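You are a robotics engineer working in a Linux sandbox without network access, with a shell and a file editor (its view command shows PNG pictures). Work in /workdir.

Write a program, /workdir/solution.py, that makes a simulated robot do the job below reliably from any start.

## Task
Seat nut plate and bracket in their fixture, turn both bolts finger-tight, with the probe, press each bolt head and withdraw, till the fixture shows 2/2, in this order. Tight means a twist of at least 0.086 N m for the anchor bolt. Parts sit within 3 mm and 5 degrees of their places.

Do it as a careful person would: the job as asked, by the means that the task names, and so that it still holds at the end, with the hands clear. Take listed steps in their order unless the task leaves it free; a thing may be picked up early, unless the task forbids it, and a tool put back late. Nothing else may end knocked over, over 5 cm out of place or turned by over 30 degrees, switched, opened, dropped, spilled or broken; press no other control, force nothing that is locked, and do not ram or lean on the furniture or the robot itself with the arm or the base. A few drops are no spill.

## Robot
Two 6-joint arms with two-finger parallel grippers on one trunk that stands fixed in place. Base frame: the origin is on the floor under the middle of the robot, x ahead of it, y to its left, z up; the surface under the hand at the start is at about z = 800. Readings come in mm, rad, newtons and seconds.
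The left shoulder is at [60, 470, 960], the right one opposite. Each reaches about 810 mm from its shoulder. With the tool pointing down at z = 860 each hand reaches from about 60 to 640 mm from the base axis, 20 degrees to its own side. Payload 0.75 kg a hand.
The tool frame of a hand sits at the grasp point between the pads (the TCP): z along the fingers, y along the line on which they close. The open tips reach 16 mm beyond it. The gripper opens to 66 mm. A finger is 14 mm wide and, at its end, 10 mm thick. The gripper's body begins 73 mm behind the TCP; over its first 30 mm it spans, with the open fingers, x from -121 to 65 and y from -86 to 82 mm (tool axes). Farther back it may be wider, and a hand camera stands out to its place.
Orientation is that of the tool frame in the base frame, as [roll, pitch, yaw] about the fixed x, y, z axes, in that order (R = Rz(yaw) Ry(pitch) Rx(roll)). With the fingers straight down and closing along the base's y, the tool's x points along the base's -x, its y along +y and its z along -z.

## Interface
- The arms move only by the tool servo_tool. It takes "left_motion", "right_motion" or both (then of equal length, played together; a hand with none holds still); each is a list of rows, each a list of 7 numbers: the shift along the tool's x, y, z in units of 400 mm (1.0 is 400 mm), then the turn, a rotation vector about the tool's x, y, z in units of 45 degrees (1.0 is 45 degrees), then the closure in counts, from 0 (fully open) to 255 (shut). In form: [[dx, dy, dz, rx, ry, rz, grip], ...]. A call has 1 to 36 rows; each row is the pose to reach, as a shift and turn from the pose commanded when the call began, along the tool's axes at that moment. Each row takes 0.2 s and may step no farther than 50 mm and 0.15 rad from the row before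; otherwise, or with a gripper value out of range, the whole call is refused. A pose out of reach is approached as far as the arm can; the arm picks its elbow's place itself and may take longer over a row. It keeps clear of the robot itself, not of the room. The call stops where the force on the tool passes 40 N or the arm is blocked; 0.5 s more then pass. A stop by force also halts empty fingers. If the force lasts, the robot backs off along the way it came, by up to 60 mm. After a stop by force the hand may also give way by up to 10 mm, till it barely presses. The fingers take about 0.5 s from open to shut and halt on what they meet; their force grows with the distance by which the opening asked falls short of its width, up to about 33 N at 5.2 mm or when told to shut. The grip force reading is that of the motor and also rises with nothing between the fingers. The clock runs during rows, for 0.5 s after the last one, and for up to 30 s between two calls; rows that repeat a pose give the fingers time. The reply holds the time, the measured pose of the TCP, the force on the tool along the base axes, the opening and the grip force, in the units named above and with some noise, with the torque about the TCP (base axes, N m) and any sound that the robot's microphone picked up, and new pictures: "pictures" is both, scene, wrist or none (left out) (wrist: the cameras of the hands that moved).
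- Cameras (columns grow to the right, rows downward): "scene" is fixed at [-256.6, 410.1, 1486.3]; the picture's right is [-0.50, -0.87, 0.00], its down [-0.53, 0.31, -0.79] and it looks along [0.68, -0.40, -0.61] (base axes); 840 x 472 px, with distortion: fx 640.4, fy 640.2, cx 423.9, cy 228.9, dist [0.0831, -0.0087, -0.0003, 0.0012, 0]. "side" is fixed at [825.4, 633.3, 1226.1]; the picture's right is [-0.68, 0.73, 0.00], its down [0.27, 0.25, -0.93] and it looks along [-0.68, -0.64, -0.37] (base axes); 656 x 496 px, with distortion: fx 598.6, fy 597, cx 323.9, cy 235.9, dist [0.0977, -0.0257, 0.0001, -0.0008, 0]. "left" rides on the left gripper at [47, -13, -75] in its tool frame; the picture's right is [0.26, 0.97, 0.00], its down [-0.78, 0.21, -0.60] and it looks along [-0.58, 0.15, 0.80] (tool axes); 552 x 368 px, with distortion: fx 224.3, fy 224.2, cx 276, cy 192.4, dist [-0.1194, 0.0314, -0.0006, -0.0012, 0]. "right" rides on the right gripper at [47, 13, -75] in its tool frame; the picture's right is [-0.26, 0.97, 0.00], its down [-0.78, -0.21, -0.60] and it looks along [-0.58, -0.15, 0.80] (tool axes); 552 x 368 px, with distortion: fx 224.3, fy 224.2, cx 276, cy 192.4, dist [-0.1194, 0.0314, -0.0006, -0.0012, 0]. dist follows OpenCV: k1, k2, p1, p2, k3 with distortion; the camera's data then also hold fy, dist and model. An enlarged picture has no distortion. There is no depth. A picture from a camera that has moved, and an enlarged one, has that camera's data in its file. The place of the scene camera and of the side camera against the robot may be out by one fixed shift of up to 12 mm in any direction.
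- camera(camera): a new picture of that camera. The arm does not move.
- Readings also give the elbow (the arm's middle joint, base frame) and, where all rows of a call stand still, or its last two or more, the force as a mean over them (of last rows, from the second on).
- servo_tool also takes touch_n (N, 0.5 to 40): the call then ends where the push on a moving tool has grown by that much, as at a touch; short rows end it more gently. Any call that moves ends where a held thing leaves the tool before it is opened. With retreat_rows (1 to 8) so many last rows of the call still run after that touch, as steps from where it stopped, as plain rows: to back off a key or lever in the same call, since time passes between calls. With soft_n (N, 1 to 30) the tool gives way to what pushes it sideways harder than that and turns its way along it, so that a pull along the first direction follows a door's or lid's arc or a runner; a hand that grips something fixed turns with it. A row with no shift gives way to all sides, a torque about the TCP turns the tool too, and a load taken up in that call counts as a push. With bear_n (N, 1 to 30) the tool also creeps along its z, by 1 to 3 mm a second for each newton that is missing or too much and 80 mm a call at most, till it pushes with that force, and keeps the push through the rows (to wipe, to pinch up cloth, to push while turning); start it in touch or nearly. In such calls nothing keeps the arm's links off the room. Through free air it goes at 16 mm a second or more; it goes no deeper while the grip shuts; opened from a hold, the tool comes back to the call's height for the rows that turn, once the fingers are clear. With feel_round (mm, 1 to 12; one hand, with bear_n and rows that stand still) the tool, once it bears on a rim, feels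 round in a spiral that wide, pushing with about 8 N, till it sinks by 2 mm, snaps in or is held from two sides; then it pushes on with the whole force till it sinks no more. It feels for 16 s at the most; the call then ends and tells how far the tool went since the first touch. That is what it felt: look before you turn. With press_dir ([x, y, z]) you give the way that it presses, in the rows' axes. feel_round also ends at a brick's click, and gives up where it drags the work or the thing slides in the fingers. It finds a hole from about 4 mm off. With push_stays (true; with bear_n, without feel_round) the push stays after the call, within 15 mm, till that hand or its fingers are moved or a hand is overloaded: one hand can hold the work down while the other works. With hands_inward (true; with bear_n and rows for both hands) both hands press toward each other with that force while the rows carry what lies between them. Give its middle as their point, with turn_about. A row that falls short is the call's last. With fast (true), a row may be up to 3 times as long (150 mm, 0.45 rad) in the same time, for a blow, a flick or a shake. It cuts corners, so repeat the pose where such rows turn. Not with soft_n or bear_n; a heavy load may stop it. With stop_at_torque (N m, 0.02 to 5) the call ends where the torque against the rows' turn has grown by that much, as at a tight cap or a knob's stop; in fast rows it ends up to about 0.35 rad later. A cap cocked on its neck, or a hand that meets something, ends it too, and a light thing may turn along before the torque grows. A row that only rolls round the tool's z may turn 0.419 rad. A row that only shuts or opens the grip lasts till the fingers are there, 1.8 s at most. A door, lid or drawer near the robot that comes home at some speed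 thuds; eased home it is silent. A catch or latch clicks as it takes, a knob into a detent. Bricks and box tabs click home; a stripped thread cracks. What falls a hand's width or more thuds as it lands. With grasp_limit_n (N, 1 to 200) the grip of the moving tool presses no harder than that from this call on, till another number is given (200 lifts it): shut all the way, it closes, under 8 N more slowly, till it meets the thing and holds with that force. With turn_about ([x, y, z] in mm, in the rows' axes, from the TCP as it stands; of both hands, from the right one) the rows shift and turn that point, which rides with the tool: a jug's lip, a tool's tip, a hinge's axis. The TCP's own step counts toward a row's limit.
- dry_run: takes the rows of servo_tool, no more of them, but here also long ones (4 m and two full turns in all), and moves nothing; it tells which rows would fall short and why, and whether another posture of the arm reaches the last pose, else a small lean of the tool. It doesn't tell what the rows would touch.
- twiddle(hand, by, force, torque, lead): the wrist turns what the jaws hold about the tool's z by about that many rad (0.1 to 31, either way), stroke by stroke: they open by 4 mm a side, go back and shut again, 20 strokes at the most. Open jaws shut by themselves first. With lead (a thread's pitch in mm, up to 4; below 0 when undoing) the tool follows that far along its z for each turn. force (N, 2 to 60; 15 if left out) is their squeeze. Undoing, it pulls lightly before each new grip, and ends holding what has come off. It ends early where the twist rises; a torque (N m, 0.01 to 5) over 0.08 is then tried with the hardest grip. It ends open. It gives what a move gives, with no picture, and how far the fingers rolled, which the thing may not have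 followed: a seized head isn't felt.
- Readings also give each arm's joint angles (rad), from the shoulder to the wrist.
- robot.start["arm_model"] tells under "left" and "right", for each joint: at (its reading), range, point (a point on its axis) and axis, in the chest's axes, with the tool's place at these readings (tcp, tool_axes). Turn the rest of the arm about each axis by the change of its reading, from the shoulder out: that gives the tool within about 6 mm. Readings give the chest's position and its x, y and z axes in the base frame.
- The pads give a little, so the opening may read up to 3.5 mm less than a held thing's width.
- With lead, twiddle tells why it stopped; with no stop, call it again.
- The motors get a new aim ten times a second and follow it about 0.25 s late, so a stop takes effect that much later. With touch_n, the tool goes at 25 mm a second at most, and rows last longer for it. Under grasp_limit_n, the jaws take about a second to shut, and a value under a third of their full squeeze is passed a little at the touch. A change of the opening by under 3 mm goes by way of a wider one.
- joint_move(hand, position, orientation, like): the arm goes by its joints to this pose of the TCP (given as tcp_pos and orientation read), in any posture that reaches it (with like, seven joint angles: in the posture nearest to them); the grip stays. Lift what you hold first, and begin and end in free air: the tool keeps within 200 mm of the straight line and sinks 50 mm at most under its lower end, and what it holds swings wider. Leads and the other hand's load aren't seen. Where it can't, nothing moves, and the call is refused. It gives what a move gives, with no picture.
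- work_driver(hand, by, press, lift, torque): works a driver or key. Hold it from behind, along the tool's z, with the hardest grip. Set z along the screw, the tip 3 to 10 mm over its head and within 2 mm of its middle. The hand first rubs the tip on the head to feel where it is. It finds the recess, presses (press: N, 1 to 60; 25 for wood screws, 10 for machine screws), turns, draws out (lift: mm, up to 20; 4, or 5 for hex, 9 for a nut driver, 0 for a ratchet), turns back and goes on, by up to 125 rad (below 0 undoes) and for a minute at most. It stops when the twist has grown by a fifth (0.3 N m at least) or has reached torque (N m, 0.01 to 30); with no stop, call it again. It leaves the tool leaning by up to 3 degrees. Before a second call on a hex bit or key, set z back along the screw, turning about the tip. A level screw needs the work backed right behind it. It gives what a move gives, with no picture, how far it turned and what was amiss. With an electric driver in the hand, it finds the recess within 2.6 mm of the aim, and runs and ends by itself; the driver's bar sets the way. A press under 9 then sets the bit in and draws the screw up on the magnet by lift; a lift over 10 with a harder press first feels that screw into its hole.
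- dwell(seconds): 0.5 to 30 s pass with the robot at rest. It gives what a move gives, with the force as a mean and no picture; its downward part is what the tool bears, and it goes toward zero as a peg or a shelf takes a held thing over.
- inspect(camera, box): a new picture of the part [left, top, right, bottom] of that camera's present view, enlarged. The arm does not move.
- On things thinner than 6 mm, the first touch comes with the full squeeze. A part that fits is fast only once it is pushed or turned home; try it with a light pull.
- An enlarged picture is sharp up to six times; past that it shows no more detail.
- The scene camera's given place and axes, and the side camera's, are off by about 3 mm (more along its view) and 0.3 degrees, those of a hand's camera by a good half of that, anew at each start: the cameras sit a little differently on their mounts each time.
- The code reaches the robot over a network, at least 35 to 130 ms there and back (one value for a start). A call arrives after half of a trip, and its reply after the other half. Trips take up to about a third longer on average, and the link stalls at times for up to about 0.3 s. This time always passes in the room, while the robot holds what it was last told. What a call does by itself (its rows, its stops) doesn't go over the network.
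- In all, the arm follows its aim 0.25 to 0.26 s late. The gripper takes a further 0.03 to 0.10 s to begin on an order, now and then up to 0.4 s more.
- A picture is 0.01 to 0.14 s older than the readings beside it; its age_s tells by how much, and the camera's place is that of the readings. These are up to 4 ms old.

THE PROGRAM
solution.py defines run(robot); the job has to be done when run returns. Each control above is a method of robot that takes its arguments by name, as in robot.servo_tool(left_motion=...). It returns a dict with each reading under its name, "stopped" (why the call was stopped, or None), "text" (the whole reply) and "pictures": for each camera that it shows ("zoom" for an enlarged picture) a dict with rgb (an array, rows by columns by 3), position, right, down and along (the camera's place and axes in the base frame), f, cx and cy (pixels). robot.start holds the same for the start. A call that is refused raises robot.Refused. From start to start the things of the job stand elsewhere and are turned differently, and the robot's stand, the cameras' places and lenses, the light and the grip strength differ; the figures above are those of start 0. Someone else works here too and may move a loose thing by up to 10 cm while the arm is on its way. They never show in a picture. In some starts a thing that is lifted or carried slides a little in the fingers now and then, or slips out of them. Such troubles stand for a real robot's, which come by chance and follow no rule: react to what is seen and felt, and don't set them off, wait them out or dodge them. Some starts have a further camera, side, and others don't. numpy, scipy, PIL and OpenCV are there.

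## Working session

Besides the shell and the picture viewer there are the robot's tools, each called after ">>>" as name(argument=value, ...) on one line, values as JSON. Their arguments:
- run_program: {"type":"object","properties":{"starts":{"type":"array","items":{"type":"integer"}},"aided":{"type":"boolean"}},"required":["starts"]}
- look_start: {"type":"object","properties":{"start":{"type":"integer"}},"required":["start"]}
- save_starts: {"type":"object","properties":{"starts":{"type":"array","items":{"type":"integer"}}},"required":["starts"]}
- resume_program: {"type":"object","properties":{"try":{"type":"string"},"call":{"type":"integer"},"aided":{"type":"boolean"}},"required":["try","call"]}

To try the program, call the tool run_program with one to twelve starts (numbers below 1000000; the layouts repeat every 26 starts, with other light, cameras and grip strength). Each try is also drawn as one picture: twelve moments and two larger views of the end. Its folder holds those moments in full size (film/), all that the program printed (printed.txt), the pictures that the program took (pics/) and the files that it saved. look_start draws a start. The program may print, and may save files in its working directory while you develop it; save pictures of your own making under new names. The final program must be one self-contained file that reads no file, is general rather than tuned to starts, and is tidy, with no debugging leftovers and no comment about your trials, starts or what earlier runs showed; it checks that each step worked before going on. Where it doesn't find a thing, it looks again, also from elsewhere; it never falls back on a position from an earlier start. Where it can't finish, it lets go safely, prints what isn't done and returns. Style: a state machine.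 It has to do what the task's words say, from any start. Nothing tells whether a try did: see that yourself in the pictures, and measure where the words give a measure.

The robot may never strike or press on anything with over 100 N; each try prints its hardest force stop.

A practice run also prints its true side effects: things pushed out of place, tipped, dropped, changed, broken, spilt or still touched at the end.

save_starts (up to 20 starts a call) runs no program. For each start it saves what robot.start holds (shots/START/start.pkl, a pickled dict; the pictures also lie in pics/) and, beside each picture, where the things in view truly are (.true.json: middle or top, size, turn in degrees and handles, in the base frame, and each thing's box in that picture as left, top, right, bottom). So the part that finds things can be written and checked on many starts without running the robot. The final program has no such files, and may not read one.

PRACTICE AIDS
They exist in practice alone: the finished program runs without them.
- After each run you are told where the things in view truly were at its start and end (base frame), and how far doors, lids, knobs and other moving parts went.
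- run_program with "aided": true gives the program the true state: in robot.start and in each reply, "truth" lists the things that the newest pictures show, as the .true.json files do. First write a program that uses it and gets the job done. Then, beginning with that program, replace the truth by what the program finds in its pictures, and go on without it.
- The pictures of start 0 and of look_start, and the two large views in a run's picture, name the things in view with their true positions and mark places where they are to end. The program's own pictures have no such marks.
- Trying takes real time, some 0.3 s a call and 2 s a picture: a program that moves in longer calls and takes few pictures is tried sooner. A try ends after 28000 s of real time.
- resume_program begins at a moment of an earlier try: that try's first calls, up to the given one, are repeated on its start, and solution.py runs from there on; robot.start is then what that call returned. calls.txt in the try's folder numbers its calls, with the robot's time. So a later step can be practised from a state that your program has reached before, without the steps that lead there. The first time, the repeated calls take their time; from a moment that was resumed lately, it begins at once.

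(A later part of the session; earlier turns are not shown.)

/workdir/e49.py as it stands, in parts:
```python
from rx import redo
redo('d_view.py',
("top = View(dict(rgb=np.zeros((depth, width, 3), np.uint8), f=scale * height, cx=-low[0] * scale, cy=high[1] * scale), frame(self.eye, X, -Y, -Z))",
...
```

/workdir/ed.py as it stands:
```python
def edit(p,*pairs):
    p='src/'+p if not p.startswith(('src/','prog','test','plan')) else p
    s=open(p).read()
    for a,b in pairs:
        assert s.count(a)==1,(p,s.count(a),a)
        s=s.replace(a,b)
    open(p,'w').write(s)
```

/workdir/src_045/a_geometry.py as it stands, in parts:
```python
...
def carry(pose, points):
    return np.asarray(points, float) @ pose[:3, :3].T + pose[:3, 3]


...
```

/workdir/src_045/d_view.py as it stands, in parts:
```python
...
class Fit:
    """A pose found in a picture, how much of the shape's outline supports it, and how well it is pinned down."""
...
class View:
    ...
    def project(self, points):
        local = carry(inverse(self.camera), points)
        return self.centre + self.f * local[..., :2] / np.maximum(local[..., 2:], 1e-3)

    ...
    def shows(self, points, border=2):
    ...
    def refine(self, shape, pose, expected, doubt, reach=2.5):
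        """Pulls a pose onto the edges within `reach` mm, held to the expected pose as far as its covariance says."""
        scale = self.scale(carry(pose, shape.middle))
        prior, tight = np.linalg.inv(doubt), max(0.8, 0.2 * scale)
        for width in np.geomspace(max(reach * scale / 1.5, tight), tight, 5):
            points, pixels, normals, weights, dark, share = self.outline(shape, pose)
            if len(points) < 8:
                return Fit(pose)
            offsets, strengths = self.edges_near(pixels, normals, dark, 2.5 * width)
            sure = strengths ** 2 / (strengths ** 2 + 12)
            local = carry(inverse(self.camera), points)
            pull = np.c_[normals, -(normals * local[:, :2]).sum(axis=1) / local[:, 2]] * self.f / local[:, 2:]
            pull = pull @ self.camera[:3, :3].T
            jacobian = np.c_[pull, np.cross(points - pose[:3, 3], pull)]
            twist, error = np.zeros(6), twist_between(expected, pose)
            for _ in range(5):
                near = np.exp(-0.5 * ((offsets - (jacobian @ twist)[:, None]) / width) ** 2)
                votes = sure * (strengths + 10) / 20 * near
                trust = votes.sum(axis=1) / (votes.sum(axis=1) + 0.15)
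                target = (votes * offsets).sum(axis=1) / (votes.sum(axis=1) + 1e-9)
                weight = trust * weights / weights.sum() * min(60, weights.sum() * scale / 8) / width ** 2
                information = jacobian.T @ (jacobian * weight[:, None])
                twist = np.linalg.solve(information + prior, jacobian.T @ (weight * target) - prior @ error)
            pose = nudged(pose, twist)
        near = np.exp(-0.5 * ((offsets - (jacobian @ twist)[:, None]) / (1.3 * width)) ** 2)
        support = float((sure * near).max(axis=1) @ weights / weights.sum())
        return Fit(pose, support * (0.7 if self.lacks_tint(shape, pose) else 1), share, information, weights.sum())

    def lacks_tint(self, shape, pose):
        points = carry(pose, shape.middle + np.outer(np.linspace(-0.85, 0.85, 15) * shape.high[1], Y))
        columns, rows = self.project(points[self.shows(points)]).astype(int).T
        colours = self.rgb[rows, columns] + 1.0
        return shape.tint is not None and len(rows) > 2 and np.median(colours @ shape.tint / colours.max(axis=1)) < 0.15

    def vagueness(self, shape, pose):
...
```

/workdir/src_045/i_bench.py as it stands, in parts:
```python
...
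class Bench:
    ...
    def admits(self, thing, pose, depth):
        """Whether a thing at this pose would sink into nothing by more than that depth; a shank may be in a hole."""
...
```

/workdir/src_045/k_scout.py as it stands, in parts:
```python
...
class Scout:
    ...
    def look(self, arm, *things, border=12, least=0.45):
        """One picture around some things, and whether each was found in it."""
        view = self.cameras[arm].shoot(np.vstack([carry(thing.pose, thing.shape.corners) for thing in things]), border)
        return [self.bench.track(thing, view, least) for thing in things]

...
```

```bash
cd /workdir && cat src/k_scout.py
```

```text
# ---------------------------------------------------------------- looking for things

def slanted(heading):
    """A line of sight that runs down at a slant, toward a heading."""
    return np.array([0.6 * np.cos(heading), 0.6 * np.sin(heading), -0.8])


def wobbles(shape, turns):
    return np.array([shift(shape.middle) @ rotation @ shift(-shape.middle) for rotation in turns])


def turn_grid(*degrees):
    return [turn(np.array(vector) * DEG) for vector in itertools.product(*degrees)]


def orange_spots(view):
    hsv = cv2.cvtColor(cv2.GaussianBlur(view.rgb, (0, 0), 1), cv2.COLOR_RGB2HSV)
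    _, _, stats, middles = cv2.connectedComponentsWithStats(cv2.inRange(hsv, (4, 140, 90), (17, 255, 255)))
    return [middles[k + 1] for k in np.argsort(-stats[1:, 4])[:5] if stats[k + 1, 4] > 40]


def probes_behind(view, pixel):
    """The poses of a probe that stands, leans or lies on the bench with its cap at this pixel."""
    caps = LYING[PROBE][:, :3] @ (0, 0, PROBE_CAP, 1)
    return [shift(view.on_level(pixel, TABLE + cap[2]) - cap) @ pose for cap, pose in zip(caps, LYING[PROBE])]


def lying_poses(shape, tilts):
    """Poses at rest on z = 0, for pairs of a tilt and the headings that go with it, in degrees."""
    return np.array([resting(shape, 0, 0, heading * DEG, tilt * DEG, 0)
                     for tilt, headings in tilts for heading in headings])


LYING = {PLATE: lying_poses(PLATE, [(0, range(0, 180, 5)), (90, range(0, 180, 5))]),
         BRACKET: lying_poses(BRACKET, [(0, range(0, 360, 3))]),
         BLOCK: lying_poses(BLOCK, [(0, range(0, 180, 5))]),
         HOLDER: lying_poses(HOLDER, [(0, range(0, 360, 6))]),
         BOLT: lying_poses(BOLT, [(0, (0, 20, 40)), (180, (0, 20, 40)), (35, range(0, 360, 30)),
                                  (66, range(0, 360, 15)), (112, range(0, 360, 15))]),
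         PROBE: lying_poses(PROBE, [(0, (0,))] + [(tilt, range(0, 360, 6))
                                                 for tilt in (12, 24, 34, 42, 49, 57, 66, 77, 88.5)])}
WOBBLES = {PLATE: wobbles(PLATE, turn_grid(range(-10, 11, 5), range(-24, 25, 12), range(-8, 9, 4))),
           BRACKET: wobbles(BRACKET, turn_grid(range(-10, 11, 5), range(-24, 25, 8), range(-6, 7, 3))),
           BLOCK: wobbles(BLOCK, turn_grid((0,), (0,), range(-8, 9, 4))),
           HOLDER: wobbles(HOLDER, turn_grid((0,), (0,), range(-8, 9, 4))),
           PROBE: wobbles(PROBE, turn_grid(range(-12, 13, 3), range(-12, 13, 3), (0,))),
           BOLT: wobbles(BOLT, [turn(Z * heading) @ turn(Y * tilt) @ turn(Z * (spin - heading))
                                for tilt in np.linspace(0, np.pi, 11)
                                for heading in np.linspace(0, 2 * np.pi, int(20 * np.sin(tilt)) + 1, endpoint=False)
                                for spin in np.arange(3) * 20 * DEG])}
LOOSE = spread((8, 8, 12), 7)


class Scout:
    """Carries the hands' cameras about and finds the things on the bench."""
    SIGHT = unit(np.array([-0.15, 0.0, 1.0]))       # the middle of what a hand's camera sees past the fingers

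    def __init__(self, robot):
        self.robot, self.belief = robot, Belief()
        self.bench = Bench(self.belief)
        self.arms = [Arm(robot, side, self.belief) for side in ('left', 'right')]
        self.cameras = {arm: Camera(robot, arm.side, self.belief, arm) for arm in self.arms}
        self.fixed_cameras = [Camera(robot, name, self.belief) for name in ('scene', 'side')
                              if name in robot.start['pictures']]
        self.planner, self.overview = Planner(self.bench, self.arms), []

    @staticmethod
    def rest_pose(arm):
        return shift(arm.linkage.shoulder + (230, 0, 130)) @ DOWN

    def at_rest(self, arm):
        return length(arm.pose[:3, 3] - self.rest_pose(arm)[:3, 3]) < 40

    def park(self, arm):
        if not self.at_rest(arm):
            self.make_way(arm, self.rest_pose(arm))

    def travel(self, arm, target):
        for other in self.arms:
            if other is not arm:
                self.park(other)
        self.make_way(arm, target)

    def make_way(self, arm, target):
        try:
            arm.follow(self.planner.route(arm, target), 14 if arm.held else 40)
        except Stopped:
            arm.caution = min(arm.caution + 10, 30)
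            raise

    def rise(self, arm, height=0.0):
        """Lifts a hand straight up, at least this far, till it and what it holds are clear of everything."""
        obstacles, linkage = self.bench.obstacles(), arm.linkage

        def lifted(lift):
            return linkage.eased(linkage.solve(shift(0, 0, lift) @ arm.pose, spare=5))
        lifts = np.arange(height, 240, 6)
        height = least_lift(lambda lift: self.planner.room(arm, lifted(lift), arm.gap, obstacles, arm.held), 6, lifts)
        if height:
            arm.glide(linkage.tool(lifted(height)), pace=5)

    def go_see(self, point, distance, arms=None, along=-Z, turned=0.0, thing=None):
        """Brings a hand's camera to where it sees a point: if it can, along that direction and turned so about it."""
        aims = np.array([turn(Z * heading) @ turn(Y * tilt) @ turn(Z * (roll - heading)) @ DOWN
                         for tilt in np.array([0, 15, 30, 45]) * DEG
                         for heading in np.arange(12 if tilt else 1) * 30 * DEG
                         for roll in np.arange(8) * 45 * DEG])
        sights = aims[:, :3, :3] @ self.SIGHT
        wishes = 12 * (1 - sights @ along) + 1.5 * (1 + aims[:, :2, 0] @ (np.cos(turned), np.sin(turned)))
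        options = []
        for arm, stretch in itertools.product(arms or self.arms, (1, 1.25, 1.6)):
            poses = shift(point) @ aims @ shift(-self.cameras[arm].local[:3, 3] - stretch * distance * self.SIGHT)
            costs = self.planner.strain(arm, poses, upright=0) + wishes + 5 * (stretch - 1) + 1.0 * self.at_rest(arm)
            options += [(cost, arm, pose) for cost, pose in zip(costs, poses) if cost < np.inf]
        obstacles = self.bench.obstacles()
        solids = [(other.shape, inverse(other.pose)) for other in self.bench.things
                  if other.found and other.rider is None and thing not in (None, other)]
        for fussy, (_, arm, pose) in itertools.product((True, False), sorted(options, key=lambda option: option[0])):
            eye = carry(pose, self.cameras[arm].local[:3, 3])
            target = (point + 12 * unit(eye - point))[None]
            if fussy and any(shape.hides(carry(back, eye), carry(back, target), 4)[0] for shape, back in solids):
                continue
            if self.planner.room(arm, arm.linkage.solve(pose), arm.gap, obstacles, arm.held) >= 12:
                self.travel(arm, pose)
                return arm
        raise Setback('no hand can get a view of the place')

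    def look(self, arm, *things, border=12, least=0.45):
        """One picture around some things, and whether each was found in it."""
        view = self.cameras[arm].shoot(np.vstack([carry(thing.pose, thing.shape.corners) for thing in things]), border)
        return [self.bench.track(thing, view, least) for thing in things]

    def picture(self, camera, points=None, border=10, seen=None):
        view = camera.shoot(points, border)
        if view is None:
            raise Setback(f'the {camera.name} camera does not see the place')
        view.blockers = self.bench.blockers(view, seen)
        return view

    def find_fixture(self):
        """Looks along the bench till the fixture shows, and then sets both arms' errors by it."""
        fixture = self.bench.fixture
        for turns, x, y in itertools.product((np.arange(-2, 3), np.arange(120)), (400, 500, 320), (0, 220, -220)):
            arm = self.go_see(np.array([x, y, TABLE]), 400)
            self.cameras[arm].calibrate()
            places = np.array([(x + dx, y + dy, TABLE) for dx in (-80, 0, 80) for dy in range(-200, 201, 100)])
            view = self.picture(self.cameras[arm], places, 70)
            top = view.from_above(places, 170, 0.8)
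            fits = [fit for place in places for fit in
                    top.search(FIXTURE, [shift(place) @ turn(Z * k * 3 * DEG) for k in turns], 55, level=True)[:1]]
            for fit in sorted(fits, key=lambda fit: -fit.support * min(fit.seen + 0.3, 1))[:2]:
                say('   fixture candidate', fit.pose[:3, 3], fit.support, fit.seen)
                self.bench.set_down(fixture, fit.pose, (25, 25, 0.3), (0.1, 0.1, 4))
                if self.take_bearings(arm):
                    return
                fixture.local = None
        raise Setback('the fixture is nowhere to be seen')

    def take_bearings(self, arm):
        """Learns an arm's errors from views of the fixture; tells whether it showed."""
        fixture, shown = self.bench.fixture, 0
        for along, turned in ((-Z, 0), (slanted(0.5), 0.9), (slanted(-0.5), -0.9), (slanted(0), 0)):
            self.go_see(fixture.pose[:3, 3], 320, [arm], along, turned, fixture)
            self.cameras[arm].calibrate()
            view = self.picture(self.cameras[arm], carry(fixture.pose, FIXTURE.corners), 15 if shown else 60)
            shown += self.bench.track(fixture, view, least=0.55)
            if shown == 3:
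                break
        return shown > 0

    def survey_patch(self, centre, half, along=-Z):
        """A picture of a patch of the bench, with the patch's tiles."""
        fixture = self.bench.fixture.pose
        counts = np.ceil(np.array(half) / 50)
        tiles = carry(fixture, [(centre[0] + x, centre[1] + y, 0) for x, y in itertools.product(
            *((np.arange(n) - (n - 1) / 2) * 2 * h / n for n, h in zip(counts, half)))])
        middle = tiles.mean(axis=0)
        turned = np.sign(middle[1]) * np.pi / 2 * (half[0] > half[1])
        arm = self.go_see(middle, 130 + 3 * half[1], along=along, turned=turned)
        return self.picture(self.cameras[arm], tiles, 65), tiles

    def survey_strip(self, offset=0, along=-Z):
        return [self.survey_patch((20, y), (150, 90), along) for y in range(offset + 380, -420, -180)]

    def best_on_bench(self, shape, fits):
        on_bench = [fit for fit in fits if self.bench.holds(carry(fit.pose, shape.middle))]
        return sorted(on_bench, key=lambda fit: -fit.merit)

    def scan(self, thing, view, tiles):
        """Rough poses at which a picture may show a thing."""
        shape = thing.shape
        fingers = view.blockers[-1:] if view.source.rider else []
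        known = [(other.shape, other.pose, 0.6) for other in self.bench.things if other.found and other is not thing]
        view.blockers = known + fingers
        if shape is PROBE:
            rough = [fit for pixel in orange_spots(view)
                     for fit in view.search(PROBE, probes_behind(view, pixel), 5)[:3]]
        else:
            top = view.from_above(tiles, 50 + shape.radius, 1.2 / shape.grain)
            for other, pose, _ in view.blockers:
                top.pass_over(other, pose, whole=other not in (FIXTURE, LOADED_FIXTURE, BRACKET))
            rough = [fit for tile in tiles for fit in top.search(shape, shift(tile) @ LYING[shape], 55, level=True)[:2]]
        rough = self.best_on_bench(shape, rough)[:6]
        for fit in rough:
            while fit.pose[2, 3] < TABLE + 90 and not self.bench.admits(thing, fit.pose, 3):
                fit.pose = shift(3 * unit(view.eye - fit.pose[:3, 3])) @ fit.pose
        fits = [view.refine(shape, fit.pose, fit.pose, spread((3, 3, 5), 3), 2.4 * shape.grain) for fit in rough]
        return [Fit(fit.pose, min(fit.support, 1.5 * first.support), fit.seen) for first, fit in zip(rough, fits)]

    def surveys(self, thing):
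        """Sets of pictures in which to seek a thing: those at hand, its last place, then the strip from new sides."""
        if thing.last_seen is None:
            yield self.overview
        patches = (70, -Z), (140, -Z), (110, slanted(1.2)), (110, slanted(-1.2))
        for half, along in patches if thing.last_seen is not None else ():
            x, y, _ = carry(inverse(self.bench.fixture.pose), thing.last_seen)
            yield [self.survey_patch((np.clip(x, half - 130, 170 - half), y + side * half / 2), (half, 70), along)
                   for side in ((0,) if half == 70 else (1, -1))]
        for offset, along in ((90, -Z), (45, slanted(1.4)), (135, slanted(-1.4))):
            self.overview = self.survey_strip(offset, along)
            yield self.overview

    def locate(self, thing):
        """Makes sure of where a thing lies; if it is not where it was, it is sought."""
        if thing.rider is not None or thing.examined or thing.found and self.examine(thing):
            return
        if thing.found:
            self.bench.lose(thing)
        refuted = []
        for patches in self.surveys(thing):
            if thing.shape is PROBE:
                cameras = self.fixed_cameras + [self.cameras[arm] for arm in self.arms]
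                patches = patches + [(self.picture(camera), None) for camera in cameras]
            fits = []
            for patch in patches:
                fresh = [fit for fit in self.scan(thing, *patch)
                         if sum(length((carry(fit.pose, thing.shape.middle) - spot)[:2]) < 20 for spot in refuted) < 2]
                fits = sorted(fits + fresh, key=lambda fit: -fit.merit)
                if fits and fits[0].merit > 0.69 and not refuted:
                    break
            say('   SCAN', thing.name, [(carry(f.pose, thing.shape.middle).round().astype(int).tolist(), round(f.support, 2), round(float(f.seen), 2)) for f in fits[:5]])
            tried = 0
            for fit in fits:
                middle = carry(fit.pose, thing.shape.middle)
                stale = tried and any(length((middle - spot)[:2]) < 20 for spot in refuted)
                if tried < 2 and fit.merit > 0.36 and not stale:
                    self.bench.set_down(thing, fit.pose, 5, 5)
                    if self.examine(thing):
                        return
                    refuted.append(middle)
                    thing.local, tried = None, tried + 1
        raise Setback(f'the {thing.name} is nowhere to be seen')

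    def sight_upright(self, bolt, foot):
        """Looks from three sides at a bolt that should stand at a place on the fixture; tells whether it does."""
        bench, before = self.bench, bolt.local
        bench.set_down(bolt, shift(foot), (1.5, 1.5, 3), (1, 1, 20))
        for along in (-Z, slanted(0.9), slanted(-0.9)):
            arm = self.go_see(bolt.middle, 170, along=along, thing=bolt)
            self.look(arm, bench.fixture, bench.bracket)
            bolt.examined = self.bench.track(bolt, self.picture(self.cameras[arm], bolt.middle, 35), least=0.5)
            if not bolt.examined:
                bolt.local = before
                break
        return bolt.examined

    def close_up(self, thing, along):
        """A close picture of a thing, and the poses that fit it best."""
        shape, fixture = thing.shape, self.bench.fixture
        arm = self.go_see(thing.middle, 140 + 1.7 * shape.radius, along=along, thing=thing)
        if length(thing.middle - fixture.middle) < 120:
            self.look(arm, fixture)
        view = self.picture(self.cameras[arm], carry(thing.pose, shape.corners), 22, thing)
        rough = view.search(shape, thing.pose @ WOBBLES[shape], 22)[:10]
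        fits = [view.refine(shape, fit.pose, fit.pose, LOOSE, 2.4 * shape.grain) for fit in rough]
        return view, self.best_on_bench(shape, fits)[:4]

    def examine(self, thing):
        """Pins a roughly known thing down from two sides; tells whether it is really there."""
        shape, looks, best = thing.shape, [], Fit(None)
        across = wrapped(heading_of(thing.pose) + (np.pi / 2 if shape in STANCES else 0), np.pi)
        across = 0.0 if shape in STANCES and tilt_of(thing.pose) < 20 * DEG else across
        for along in (-Z, slanted(across), slanted(across + 1.3), slanted(across - 1.3)):
            looks.append(self.close_up(thing, along))
            for pair in looks[:-1]:
                for (view, fits), (other, _) in itertools.permutations((pair, looks[-1])):
                    least_angle = (17 if len(looks) < 4 else 9) * DEG
                    if unit(view.eye - thing.middle) @ unit(other.eye - thing.middle) < np.cos(least_angle):
                        agreed = [view.agree(other, shape, fit, LOOSE) for fit in fits]
                        sound = [fit for fit in agreed
                                 if fit.seen > 0.3 and self.bench.admits(thing, fit.pose, 2.5 + shape.radius / 8)]
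                        best = max([best, *sound], key=lambda fit: fit.merit)
            singles = [fits[0] if fits else Fit(None) for _, fits in looks]
            single = max(singles, key=lambda fit: fit.merit)
            steady = shape is BOLT and best.merit > 0.44 and min(fit.merit for fit in singles) > 0.4
            EXAMINED(self, thing, looks, single, best)
            if best.merit > 0.6 - 0.025 * len(looks) or steady and len(looks) > 2:
                self.bench.settle_at(thing, best.pose)
                self.bench.track(thing, looks[-1][0])
                return True
            if len(looks) > 1 and single.merit < 0.48 and not steady:
                break
            if single.merit > 0.48:
                thing.local = single.pose
        return False
```

```bash
cd /workdir && cp -r src src_046 && python - <<'EOF'
from ed import edit
edit('d_view.py',
('''        return Fit(pose, support * (0.7 if self.lacks_tint(shape, pose) else 1), share, information, weights.sum())

    def lacks_tint(self, shape, pose):
        points = carry(pose, shape.middle + np.outer(np.linspace(-0.85, 0.85, 15) * shape.high[1], Y))
        columns, rows = self.project(points[self.shows(points)]).astype(int).T
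        colours = self.rgb[rows, columns] + 1.0
        return shape.tint is not None and len(rows) > 2 and np.median(colours @ shape.tint / colours.max(axis=1)) < 0.15
''','''        support *= 1 if self.shows_tint(shape, pose, if_hidden=True) else 0.7
        return Fit(pose, support, share, information, weights.sum())

    def shows_tint(self, shape, pose, if_hidden=False):
        """Whether the picture has a coloured shape's colour along its middle line; true of every grey shape."""
        if shape.tint is None:
            return True
        points = carry(pose, shape.middle + np.outer(np.linspace(-0.85, 0.85, 15) * shape.high[1], Y))
        columns, rows = self.project(points[self.shows(points)]).astype(int).T
        colours = self.rgb[rows, columns] + 1.0
        return np.median(colours @ shape.tint / colours.max(axis=1)) >= 0.15 if len(rows) > 2 else if_hidden
'''))
edit('k_scout.py',
('''                        sound = [fit for fit in agreed
                                 if fit.seen > 0.3 and self.bench.admits(thing, fit.pose, 2.5 + shape.radius / 8)]
''','''                        sound = [fit for fit in agreed
                                 if fit.seen > 0.3 and self.bench.admits(thing, fit.pose, 2.5 + shape.radius / 8)
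                                 and any(look.shows_tint(shape, fit.pose) for look, _ in looks)]
'''))
EOF
grep -n "lacks_tint" -r *.py src/ | grep -v "^solution\|^build" | head; cat src/m_job.py
```

```text
# ---------------------------------------------------------------- the job

def shows_full_count(view, fixture):
    """Whether the display's first sign, the count, is the same as its third, the total. None if it can't be read."""
    corners = np.float32([(0, 0), (400, 0), (400, 88), (0, 88)])
    warp = cv2.getPerspectiveTransform(np.float32(view.project(carry(fixture, SCREEN))), corners)
    green = cv2.warpPerspective(view.rgb, warp, (400, 88))[:, :, 1]
    cv2.imwrite('scr%03d.png' % SPY.n, green)
    if not view.shows(carry(fixture, SCREEN)).all() or np.percentile(green, 25) > 70 or green.max() < 130:
        return None
    count, total = green[8:80, 40:96], green[4:84, 114:186]
    say('READ', (count > 110).mean(), cv2.matchTemplate(total, count, cv2.TM_CCOEFF_NORMED).max())
    return (count > 110).mean() > 0.15 and cv2.matchTemplate(total, count, cv2.TM_CCOEFF_NORMED).max() > 0.85


class Job(Hands):
    """The state machine. Each state is a method that checks or does one step, and gives the next state."""
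    VISITS = 14         # to one state, before the job is given up
    ROUNDS = 4          # of pressing both heads
    TIGHT = 0.16        # N m

    def __init__(self, robot):
        super().__init__(robot)
        self.holes, self.bolt, self.tight_bolts, self.pressed = [HOLE_Y, -HOLE_Y], None, [], []
        self.rounds, self.visits = 0, collections.Counter()
        self.undone = ['nut plate seated', 'bracket seated', 'bolts tight', 'heads pressed and 2/2 shown',
                       'probe in its holder']

    def carry_out(self):
        state, upset = self.survey, False
        while state is not None:
            self.visits[state] += 1
            if self.visits[state] > self.VISITS:
                state = {self.let_go: self.withdraw, self.withdraw: None}.get(state, self.let_go)
                continue
            try:
                say('STATE', state.__name__, SPY.n)
                if upset:
                    self.recover()
                upset = False
                state = state()
            except (Setback, self.robot.Refused, np.linalg.LinAlgError, cv2.error) as trouble:
                say('SETBACK', trouble)
                upset = True
        print('Not done: ' + ', '.join(self.undone) if self.undone else 'The job is done.')

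    def done(self, step):
        self.undone = [other for other in self.undone if other != step]

    def survey(self):
        bench = self.bench
        if not bench.fixture.found:
            self.find_fixture()
        for arm in self.arms:
            if not self.cameras[arm].calibrated and not self.take_bearings(arm):
                raise Setback(f'the {arm.side} camera does not find the fixture')
        self.overview = self.survey_strip()
        for thing in (bench.probe, bench.holder, bench.block, *bench.loose):
            self.locate(thing)
        return self.seat_plate

    def miss_from(self, thing, places):
        """How far a thing's corners lie beside or above the nearest of some places on the fixture."""
        if thing.rider is not None:
            return np.inf
        self.locate(thing)
        corners = carry(inverse(self.bench.fixture.pose) @ thing.pose, thing.shape.corners)
        misses = [np.maximum(corners - carry(place, thing.shape.corners), (-np.inf, -np.inf, 0)) for place in places]
        miss = np.linalg.norm(misses, axis=2).max(axis=1).min()
        say('SITS', thing.name, miss, tw(twist_between(self.bench.fixture.pose @ places[0], thing.pose)))
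        return miss

    def seat_plate(self):
        bench = self.bench
        plate, fixture = bench.plate, bench.fixture
        places = turned_copies(PLATE, shift(NEST_X, 0, DECK))
        if self.miss_from(plate, places) < 3.2:
            bench.fix(plate, DECK)
            self.done('nut plate seated')
            return self.seat_bracket
        self.lower_in(self.fetch(plate, fixture, places), 6.8, 2.5, [fixture])
        self.release(plate)
        return self.seat_plate

    def seat_bracket(self):
        bench = self.bench
        bracket, fixture, seat = bench.bracket, bench.fixture, shift(BRACKET_X, 0, REST)
        miss = self.miss_from(bracket, [seat])
        if miss < 3.5:
            bench.fix(bracket, REST)
            fixture.shape = LOADED_FIXTURE
            self.done('bracket seated')
            return self.start_bolt
        pins = np.array([(*pin, REST) for pin in PINS])
        holes = carry(inverse(fixture.pose) @ bracket.pose @ inverse(seat), pins) if miss < 40 else np.inf
        on_pins = np.linalg.norm((holes - pins)[:, :2], axis=1).max() < 3.5
        if on_pins and self.visits[self.seat_bracket] % 4:          # it is pushed flat, but every fourth time set anew
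            spots = [(x, y, SHEET) for x in (-22, -7, 8) for y in (-48, 0, 48)]
            self.push(bracket, [(then[2] - now[2], now, np.r_[now[:2], then[2]])
                                for now, then in zip(carry(bracket.pose, spots), carry(fixture.pose @ seat, spots))], 3)
            return self.seat_bracket
        drops = np.arange(7, 15.1, 1.0)
        costs = ((drops - 7) / 5) ** 2 + 2 * np.maximum(drops - 13, 0)
        way = self.fetch(bracket, fixture, np.array([shift(0, 0, drop) @ seat for drop in drops]), costs)
        drop = way.place[2, 3] - REST
        self.lower_in(way, PIN_HEIGHT - drop, 0, [fixture])
        self.release(bracket, drop)
        return self.seat_bracket

    def hole_depth(self, bolt, expected):
        """The height of a bolt's tip on the fixture if it stands in the present hole, else None."""
        if bolt.rider is not None:
            return None
        bench = self.bench
        foot = carry(bench.bracket.pose, (NEST_X - BRACKET_X, self.holes[0], expected - REST))
        if not bolt.examined and length((bolt.middle if bolt.found else bolt.last_seen) - foot) < 40:
            self.sight_upright(bolt, foot)
        self.locate(bolt)
        top = carry(bolt.pose, (0, 0, BOLT_TOP)) - carry(bench.bracket.pose, (NEST_X - BRACKET_X, self.holes[0], -REST))
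        say('HOLE', bolt.name, top - (0, 0, BOLT_TOP), tilt_of(bolt.pose) / DEG, TRUTH(bolt))
        if length(top[:2]) < 4.5 and tilt_of(bolt.pose) < 20 * DEG and top[2] - BOLT_TOP < BOLT_STARTED + 2.8:
            return top[2] - BOLT_TOP

    def start_bolt(self):
        bench = self.bench
        bracket, side = bench.bracket, self.holes[0]
        if self.bolt is None:
            self.free_hands()
            unused = [bolt for bolt in bench.bolts if bolt in bench.loose]
            self.bolt = max(unused, key=lambda bolt: bolt.middle[1] * side)
        if self.hole_depth(self.bolt, BOLT_STARTED) is not None:
            return self.tighten_bolt
        places = turned_copies(BOLT, shift(NEST_X - BRACKET_X, side, BOLT_STARTED - REST))
        self.stand_in(self.fetch(self.bolt, bracket, places), REST + SHEET - BOLT_STARTED, [bench.fixture, bracket])
        self.release(self.bolt)
        return self.start_bolt

    def tighten_bolt(self):
        bench, bolt = self.bench, self.bolt
        expected = np.clip(bolt.pose[2, 3] - TABLE, BOLT_HOME, BOLT_STARTED) if bolt.found else BOLT_HOME + 5
        tip = self.hole_depth(bolt, expected)
        if tip is None:
            return self.start_bolt
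        self.free_hands()
        bench.level(bolt, min(tip, BOLT_STARTED))
        cost, arm, attitude, ends = self.planner.turning(bolt)
        for other in bench.loose:
            if other is not bolt and cost > 5:
                with bench.without(other):
                    in_the_way = self.planner.turning(bolt)[0] + 3 < cost
                leg = self.planner.aside(other, bolt.middle) if in_the_way else Leg()
                if leg.arm:
                    self.move(leg)
                    return self.tighten_bolt
        if arm is None:
            raise Setback(f'no hand has room to turn the {bolt.name}')
        say('TURNING', cost, arm.side, ends)
        try:
            self.turn_home(bolt, arm, attitude, ends)
        finally:
            bolt.examined = False
        tip = self.hole_depth(bolt, BOLT_HOME)
        if tip is None or tip > BOLT_HOME + 3.5:
            raise Setback(f'the {bolt.name} is not home')
        bench.fix(bolt, BOLT_HOME)
        self.tight_bolts.append(bolt)
        self.holes, self.bolt = self.holes[1:], None
        self.visits.clear()
        if self.holes:
            return self.start_bolt
        self.done('bolts tight')
        return self.press_heads

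    def turn_home(self, bolt, arm, attitude, ends):
        """Turns a bolt in by its head, stroke by stroke, till two strokes running end at the twist."""
        marks = self.bench.fixture, self.bench.bracket

        def tool(up, roll):
            pose = shift(*bolt.middle[:2], bolt.pose[2, 3] + HEAD_GRIP + up) @ attitude @ shift(0, 0, -TIPS)
            return pose @ turn(Z * (roll - arm.linkage.solve(pose)[5]))
        arm.set_gap(TURNING_GAP)
        self.travel(arm, tool(30, ends[0]))
        self.confirm(arm, bolt, *marks)
        arm.glide(tool(10, ends[0]), pace=5)
        arm.settle(tool(8, ends[0]), across=1.0, upward=2)
        arm.glide(tool(0.5, ends[0]), pace=3)
        stops, total = 0, 0.0
        for stroke in itertools.count():
            arm.settle(tool(0, arm.joints[5]), across=0.9, upward=0.9, degrees=1.5)
            arm.set_gap(0)
            if not 12 < arm.gap < 17.5:
                arm.set_gap(TURNING_GAP)
                raise Setback(f'the fingers missed the head of the {bolt.name}')
            begin, near_home = arm.joints[5], bolt.pose[2, 3] < TABLE + BOLT_HOME + 2
            try:
                arm.roll(ends[1], 0.2 if near_home else 0.39, stop_at_torque=self.TIGHT)
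                stops = 0
            except Stopped as stop:
                stops += 1
                say('STOP', stop)
            turned = arm.joints[5] - begin
            total += turned
            arm.set_gap(TURNING_GAP)
            sunk = min(PITCH * turned / (2 * np.pi), max(bolt.pose[2, 3] - TABLE - BOLT_HOME, 0))
            bolt.local = shift(0, 0, -sunk) @ bolt.local @ turn(-Z * turned)
            say('stroke', stroke, '%.2f' % turned, bolt.pose[:3, 3], TRUTH(bolt))
            if stops >= 2:
                break
            if total > 1.6 * 2 * np.pi * (BOLT_STARTED - BOLT_HOME) / PITCH:
                raise Setback(f'the {bolt.name} does not get tight')
            arm.roll(ends[0])
            if stroke % 3 == 0 or stops:
                self.belief.loosen(bolt, spread((0.3, 0.3, 1.0), (1, 1, 15)))
                self.confirm(arm, bolt, *marks)
        arm.glide(arm.pose @ shift(0, 0, -40), pace=6)
        self.rise(arm)

    def press_heads(self):
        bench = self.bench
        for bolt in self.tight_bolts:
            if bolt not in self.pressed:
                way = self.fetch(bench.probe, bolt, turned_copies(PROBE, shift(0, 0, BOLT_TOP - SOCKET)))
                self.lower_in(way, SOCKET, 3 + self.rounds, [bench.fixture, bench.bracket])
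                way.arm.wait(1.0)
                say('PRESS', tw(twist_between(way.goal, bench.probe.pose)), TRUTH(bench.probe), TRUTH(bolt))
                way.arm.glide(shift(0, 0, 30 - way.height) @ way.arm.pose, pace=4)
                self.pressed.append(bolt)
        return self.stow_probe

    def stow_probe(self):
        bench = self.bench
        probe, holder = bench.probe, bench.holder
        if probe.rider is None:
            self.locate(probe)
            if length(carry(inverse(holder.pose), probe.pose[:3, 3]) - (0, 0, HOLDER_FLOOR)) < 12:
                self.done('probe in its holder')
                return self.read_display
        if self.visits[self.stow_probe] > 4:
            self.free_hands()
            return self.read_display
        way = self.fetch(probe, holder, turned_copies(PROBE, shift(0, 0, HOLDER_RIM + 2)))
        floor = shift(0, 0, HOLDER_FLOOR - HOLDER_RIM - 2) @ way.place
        self.lower_in(Descent(probe, holder, floor), HOLDER_RIM - HOLDER_FLOOR, 2, [holder])
        self.release(probe)
        return self.stow_probe

    def read_display(self):
        """Goes on if the count is full. If not, the heads are pressed anew, every second time after tightening."""
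        fixture = self.bench.fixture
        for heading in (0.3, -0.3, 0.6, -0.6):
            screen = carry(fixture.pose, SCREEN)
            along = unit(slanted(heading + heading_of(fixture.pose)) + 0.3 * Z)
            arm = self.go_see(screen.mean(axis=0), 240, along=along, thing=fixture)
            self.look(arm, fixture)
            view = self.picture(self.cameras[arm], carry(fixture.pose, SCREEN), 10, fixture)
            full = shows_full_count(view, fixture.pose)
            if full:
                self.done('heads pressed and 2/2 shown')
                return self.withdraw
            if full is not None and heading < 0:
                break
        self.pressed, self.rounds = [], self.rounds + 1
        if self.rounds == self.ROUNDS:
            return self.withdraw
        self.undone = ['heads pressed and 2/2 shown', 'probe in its holder']
        self.visits.clear()
        return self.press_heads if self.rounds % 2 else self.tighten_again

    def tighten_again(self):
        for bolt in self.tight_bolts:
            _, arm, attitude, ends = self.planner.turning(bolt)
            if arm is not None:
                self.turn_home(bolt, arm, attitude, ends)
        return self.press_heads

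    def let_go(self):
        for arm in self.arms:
            if arm.held is not None:
                self.put_down(arm.held)
        return self.withdraw

    def withdraw(self):
        for arm in self.arms:
            self.park(arm)
        return None


def run(robot):
    Job(robot).carry_out()
```

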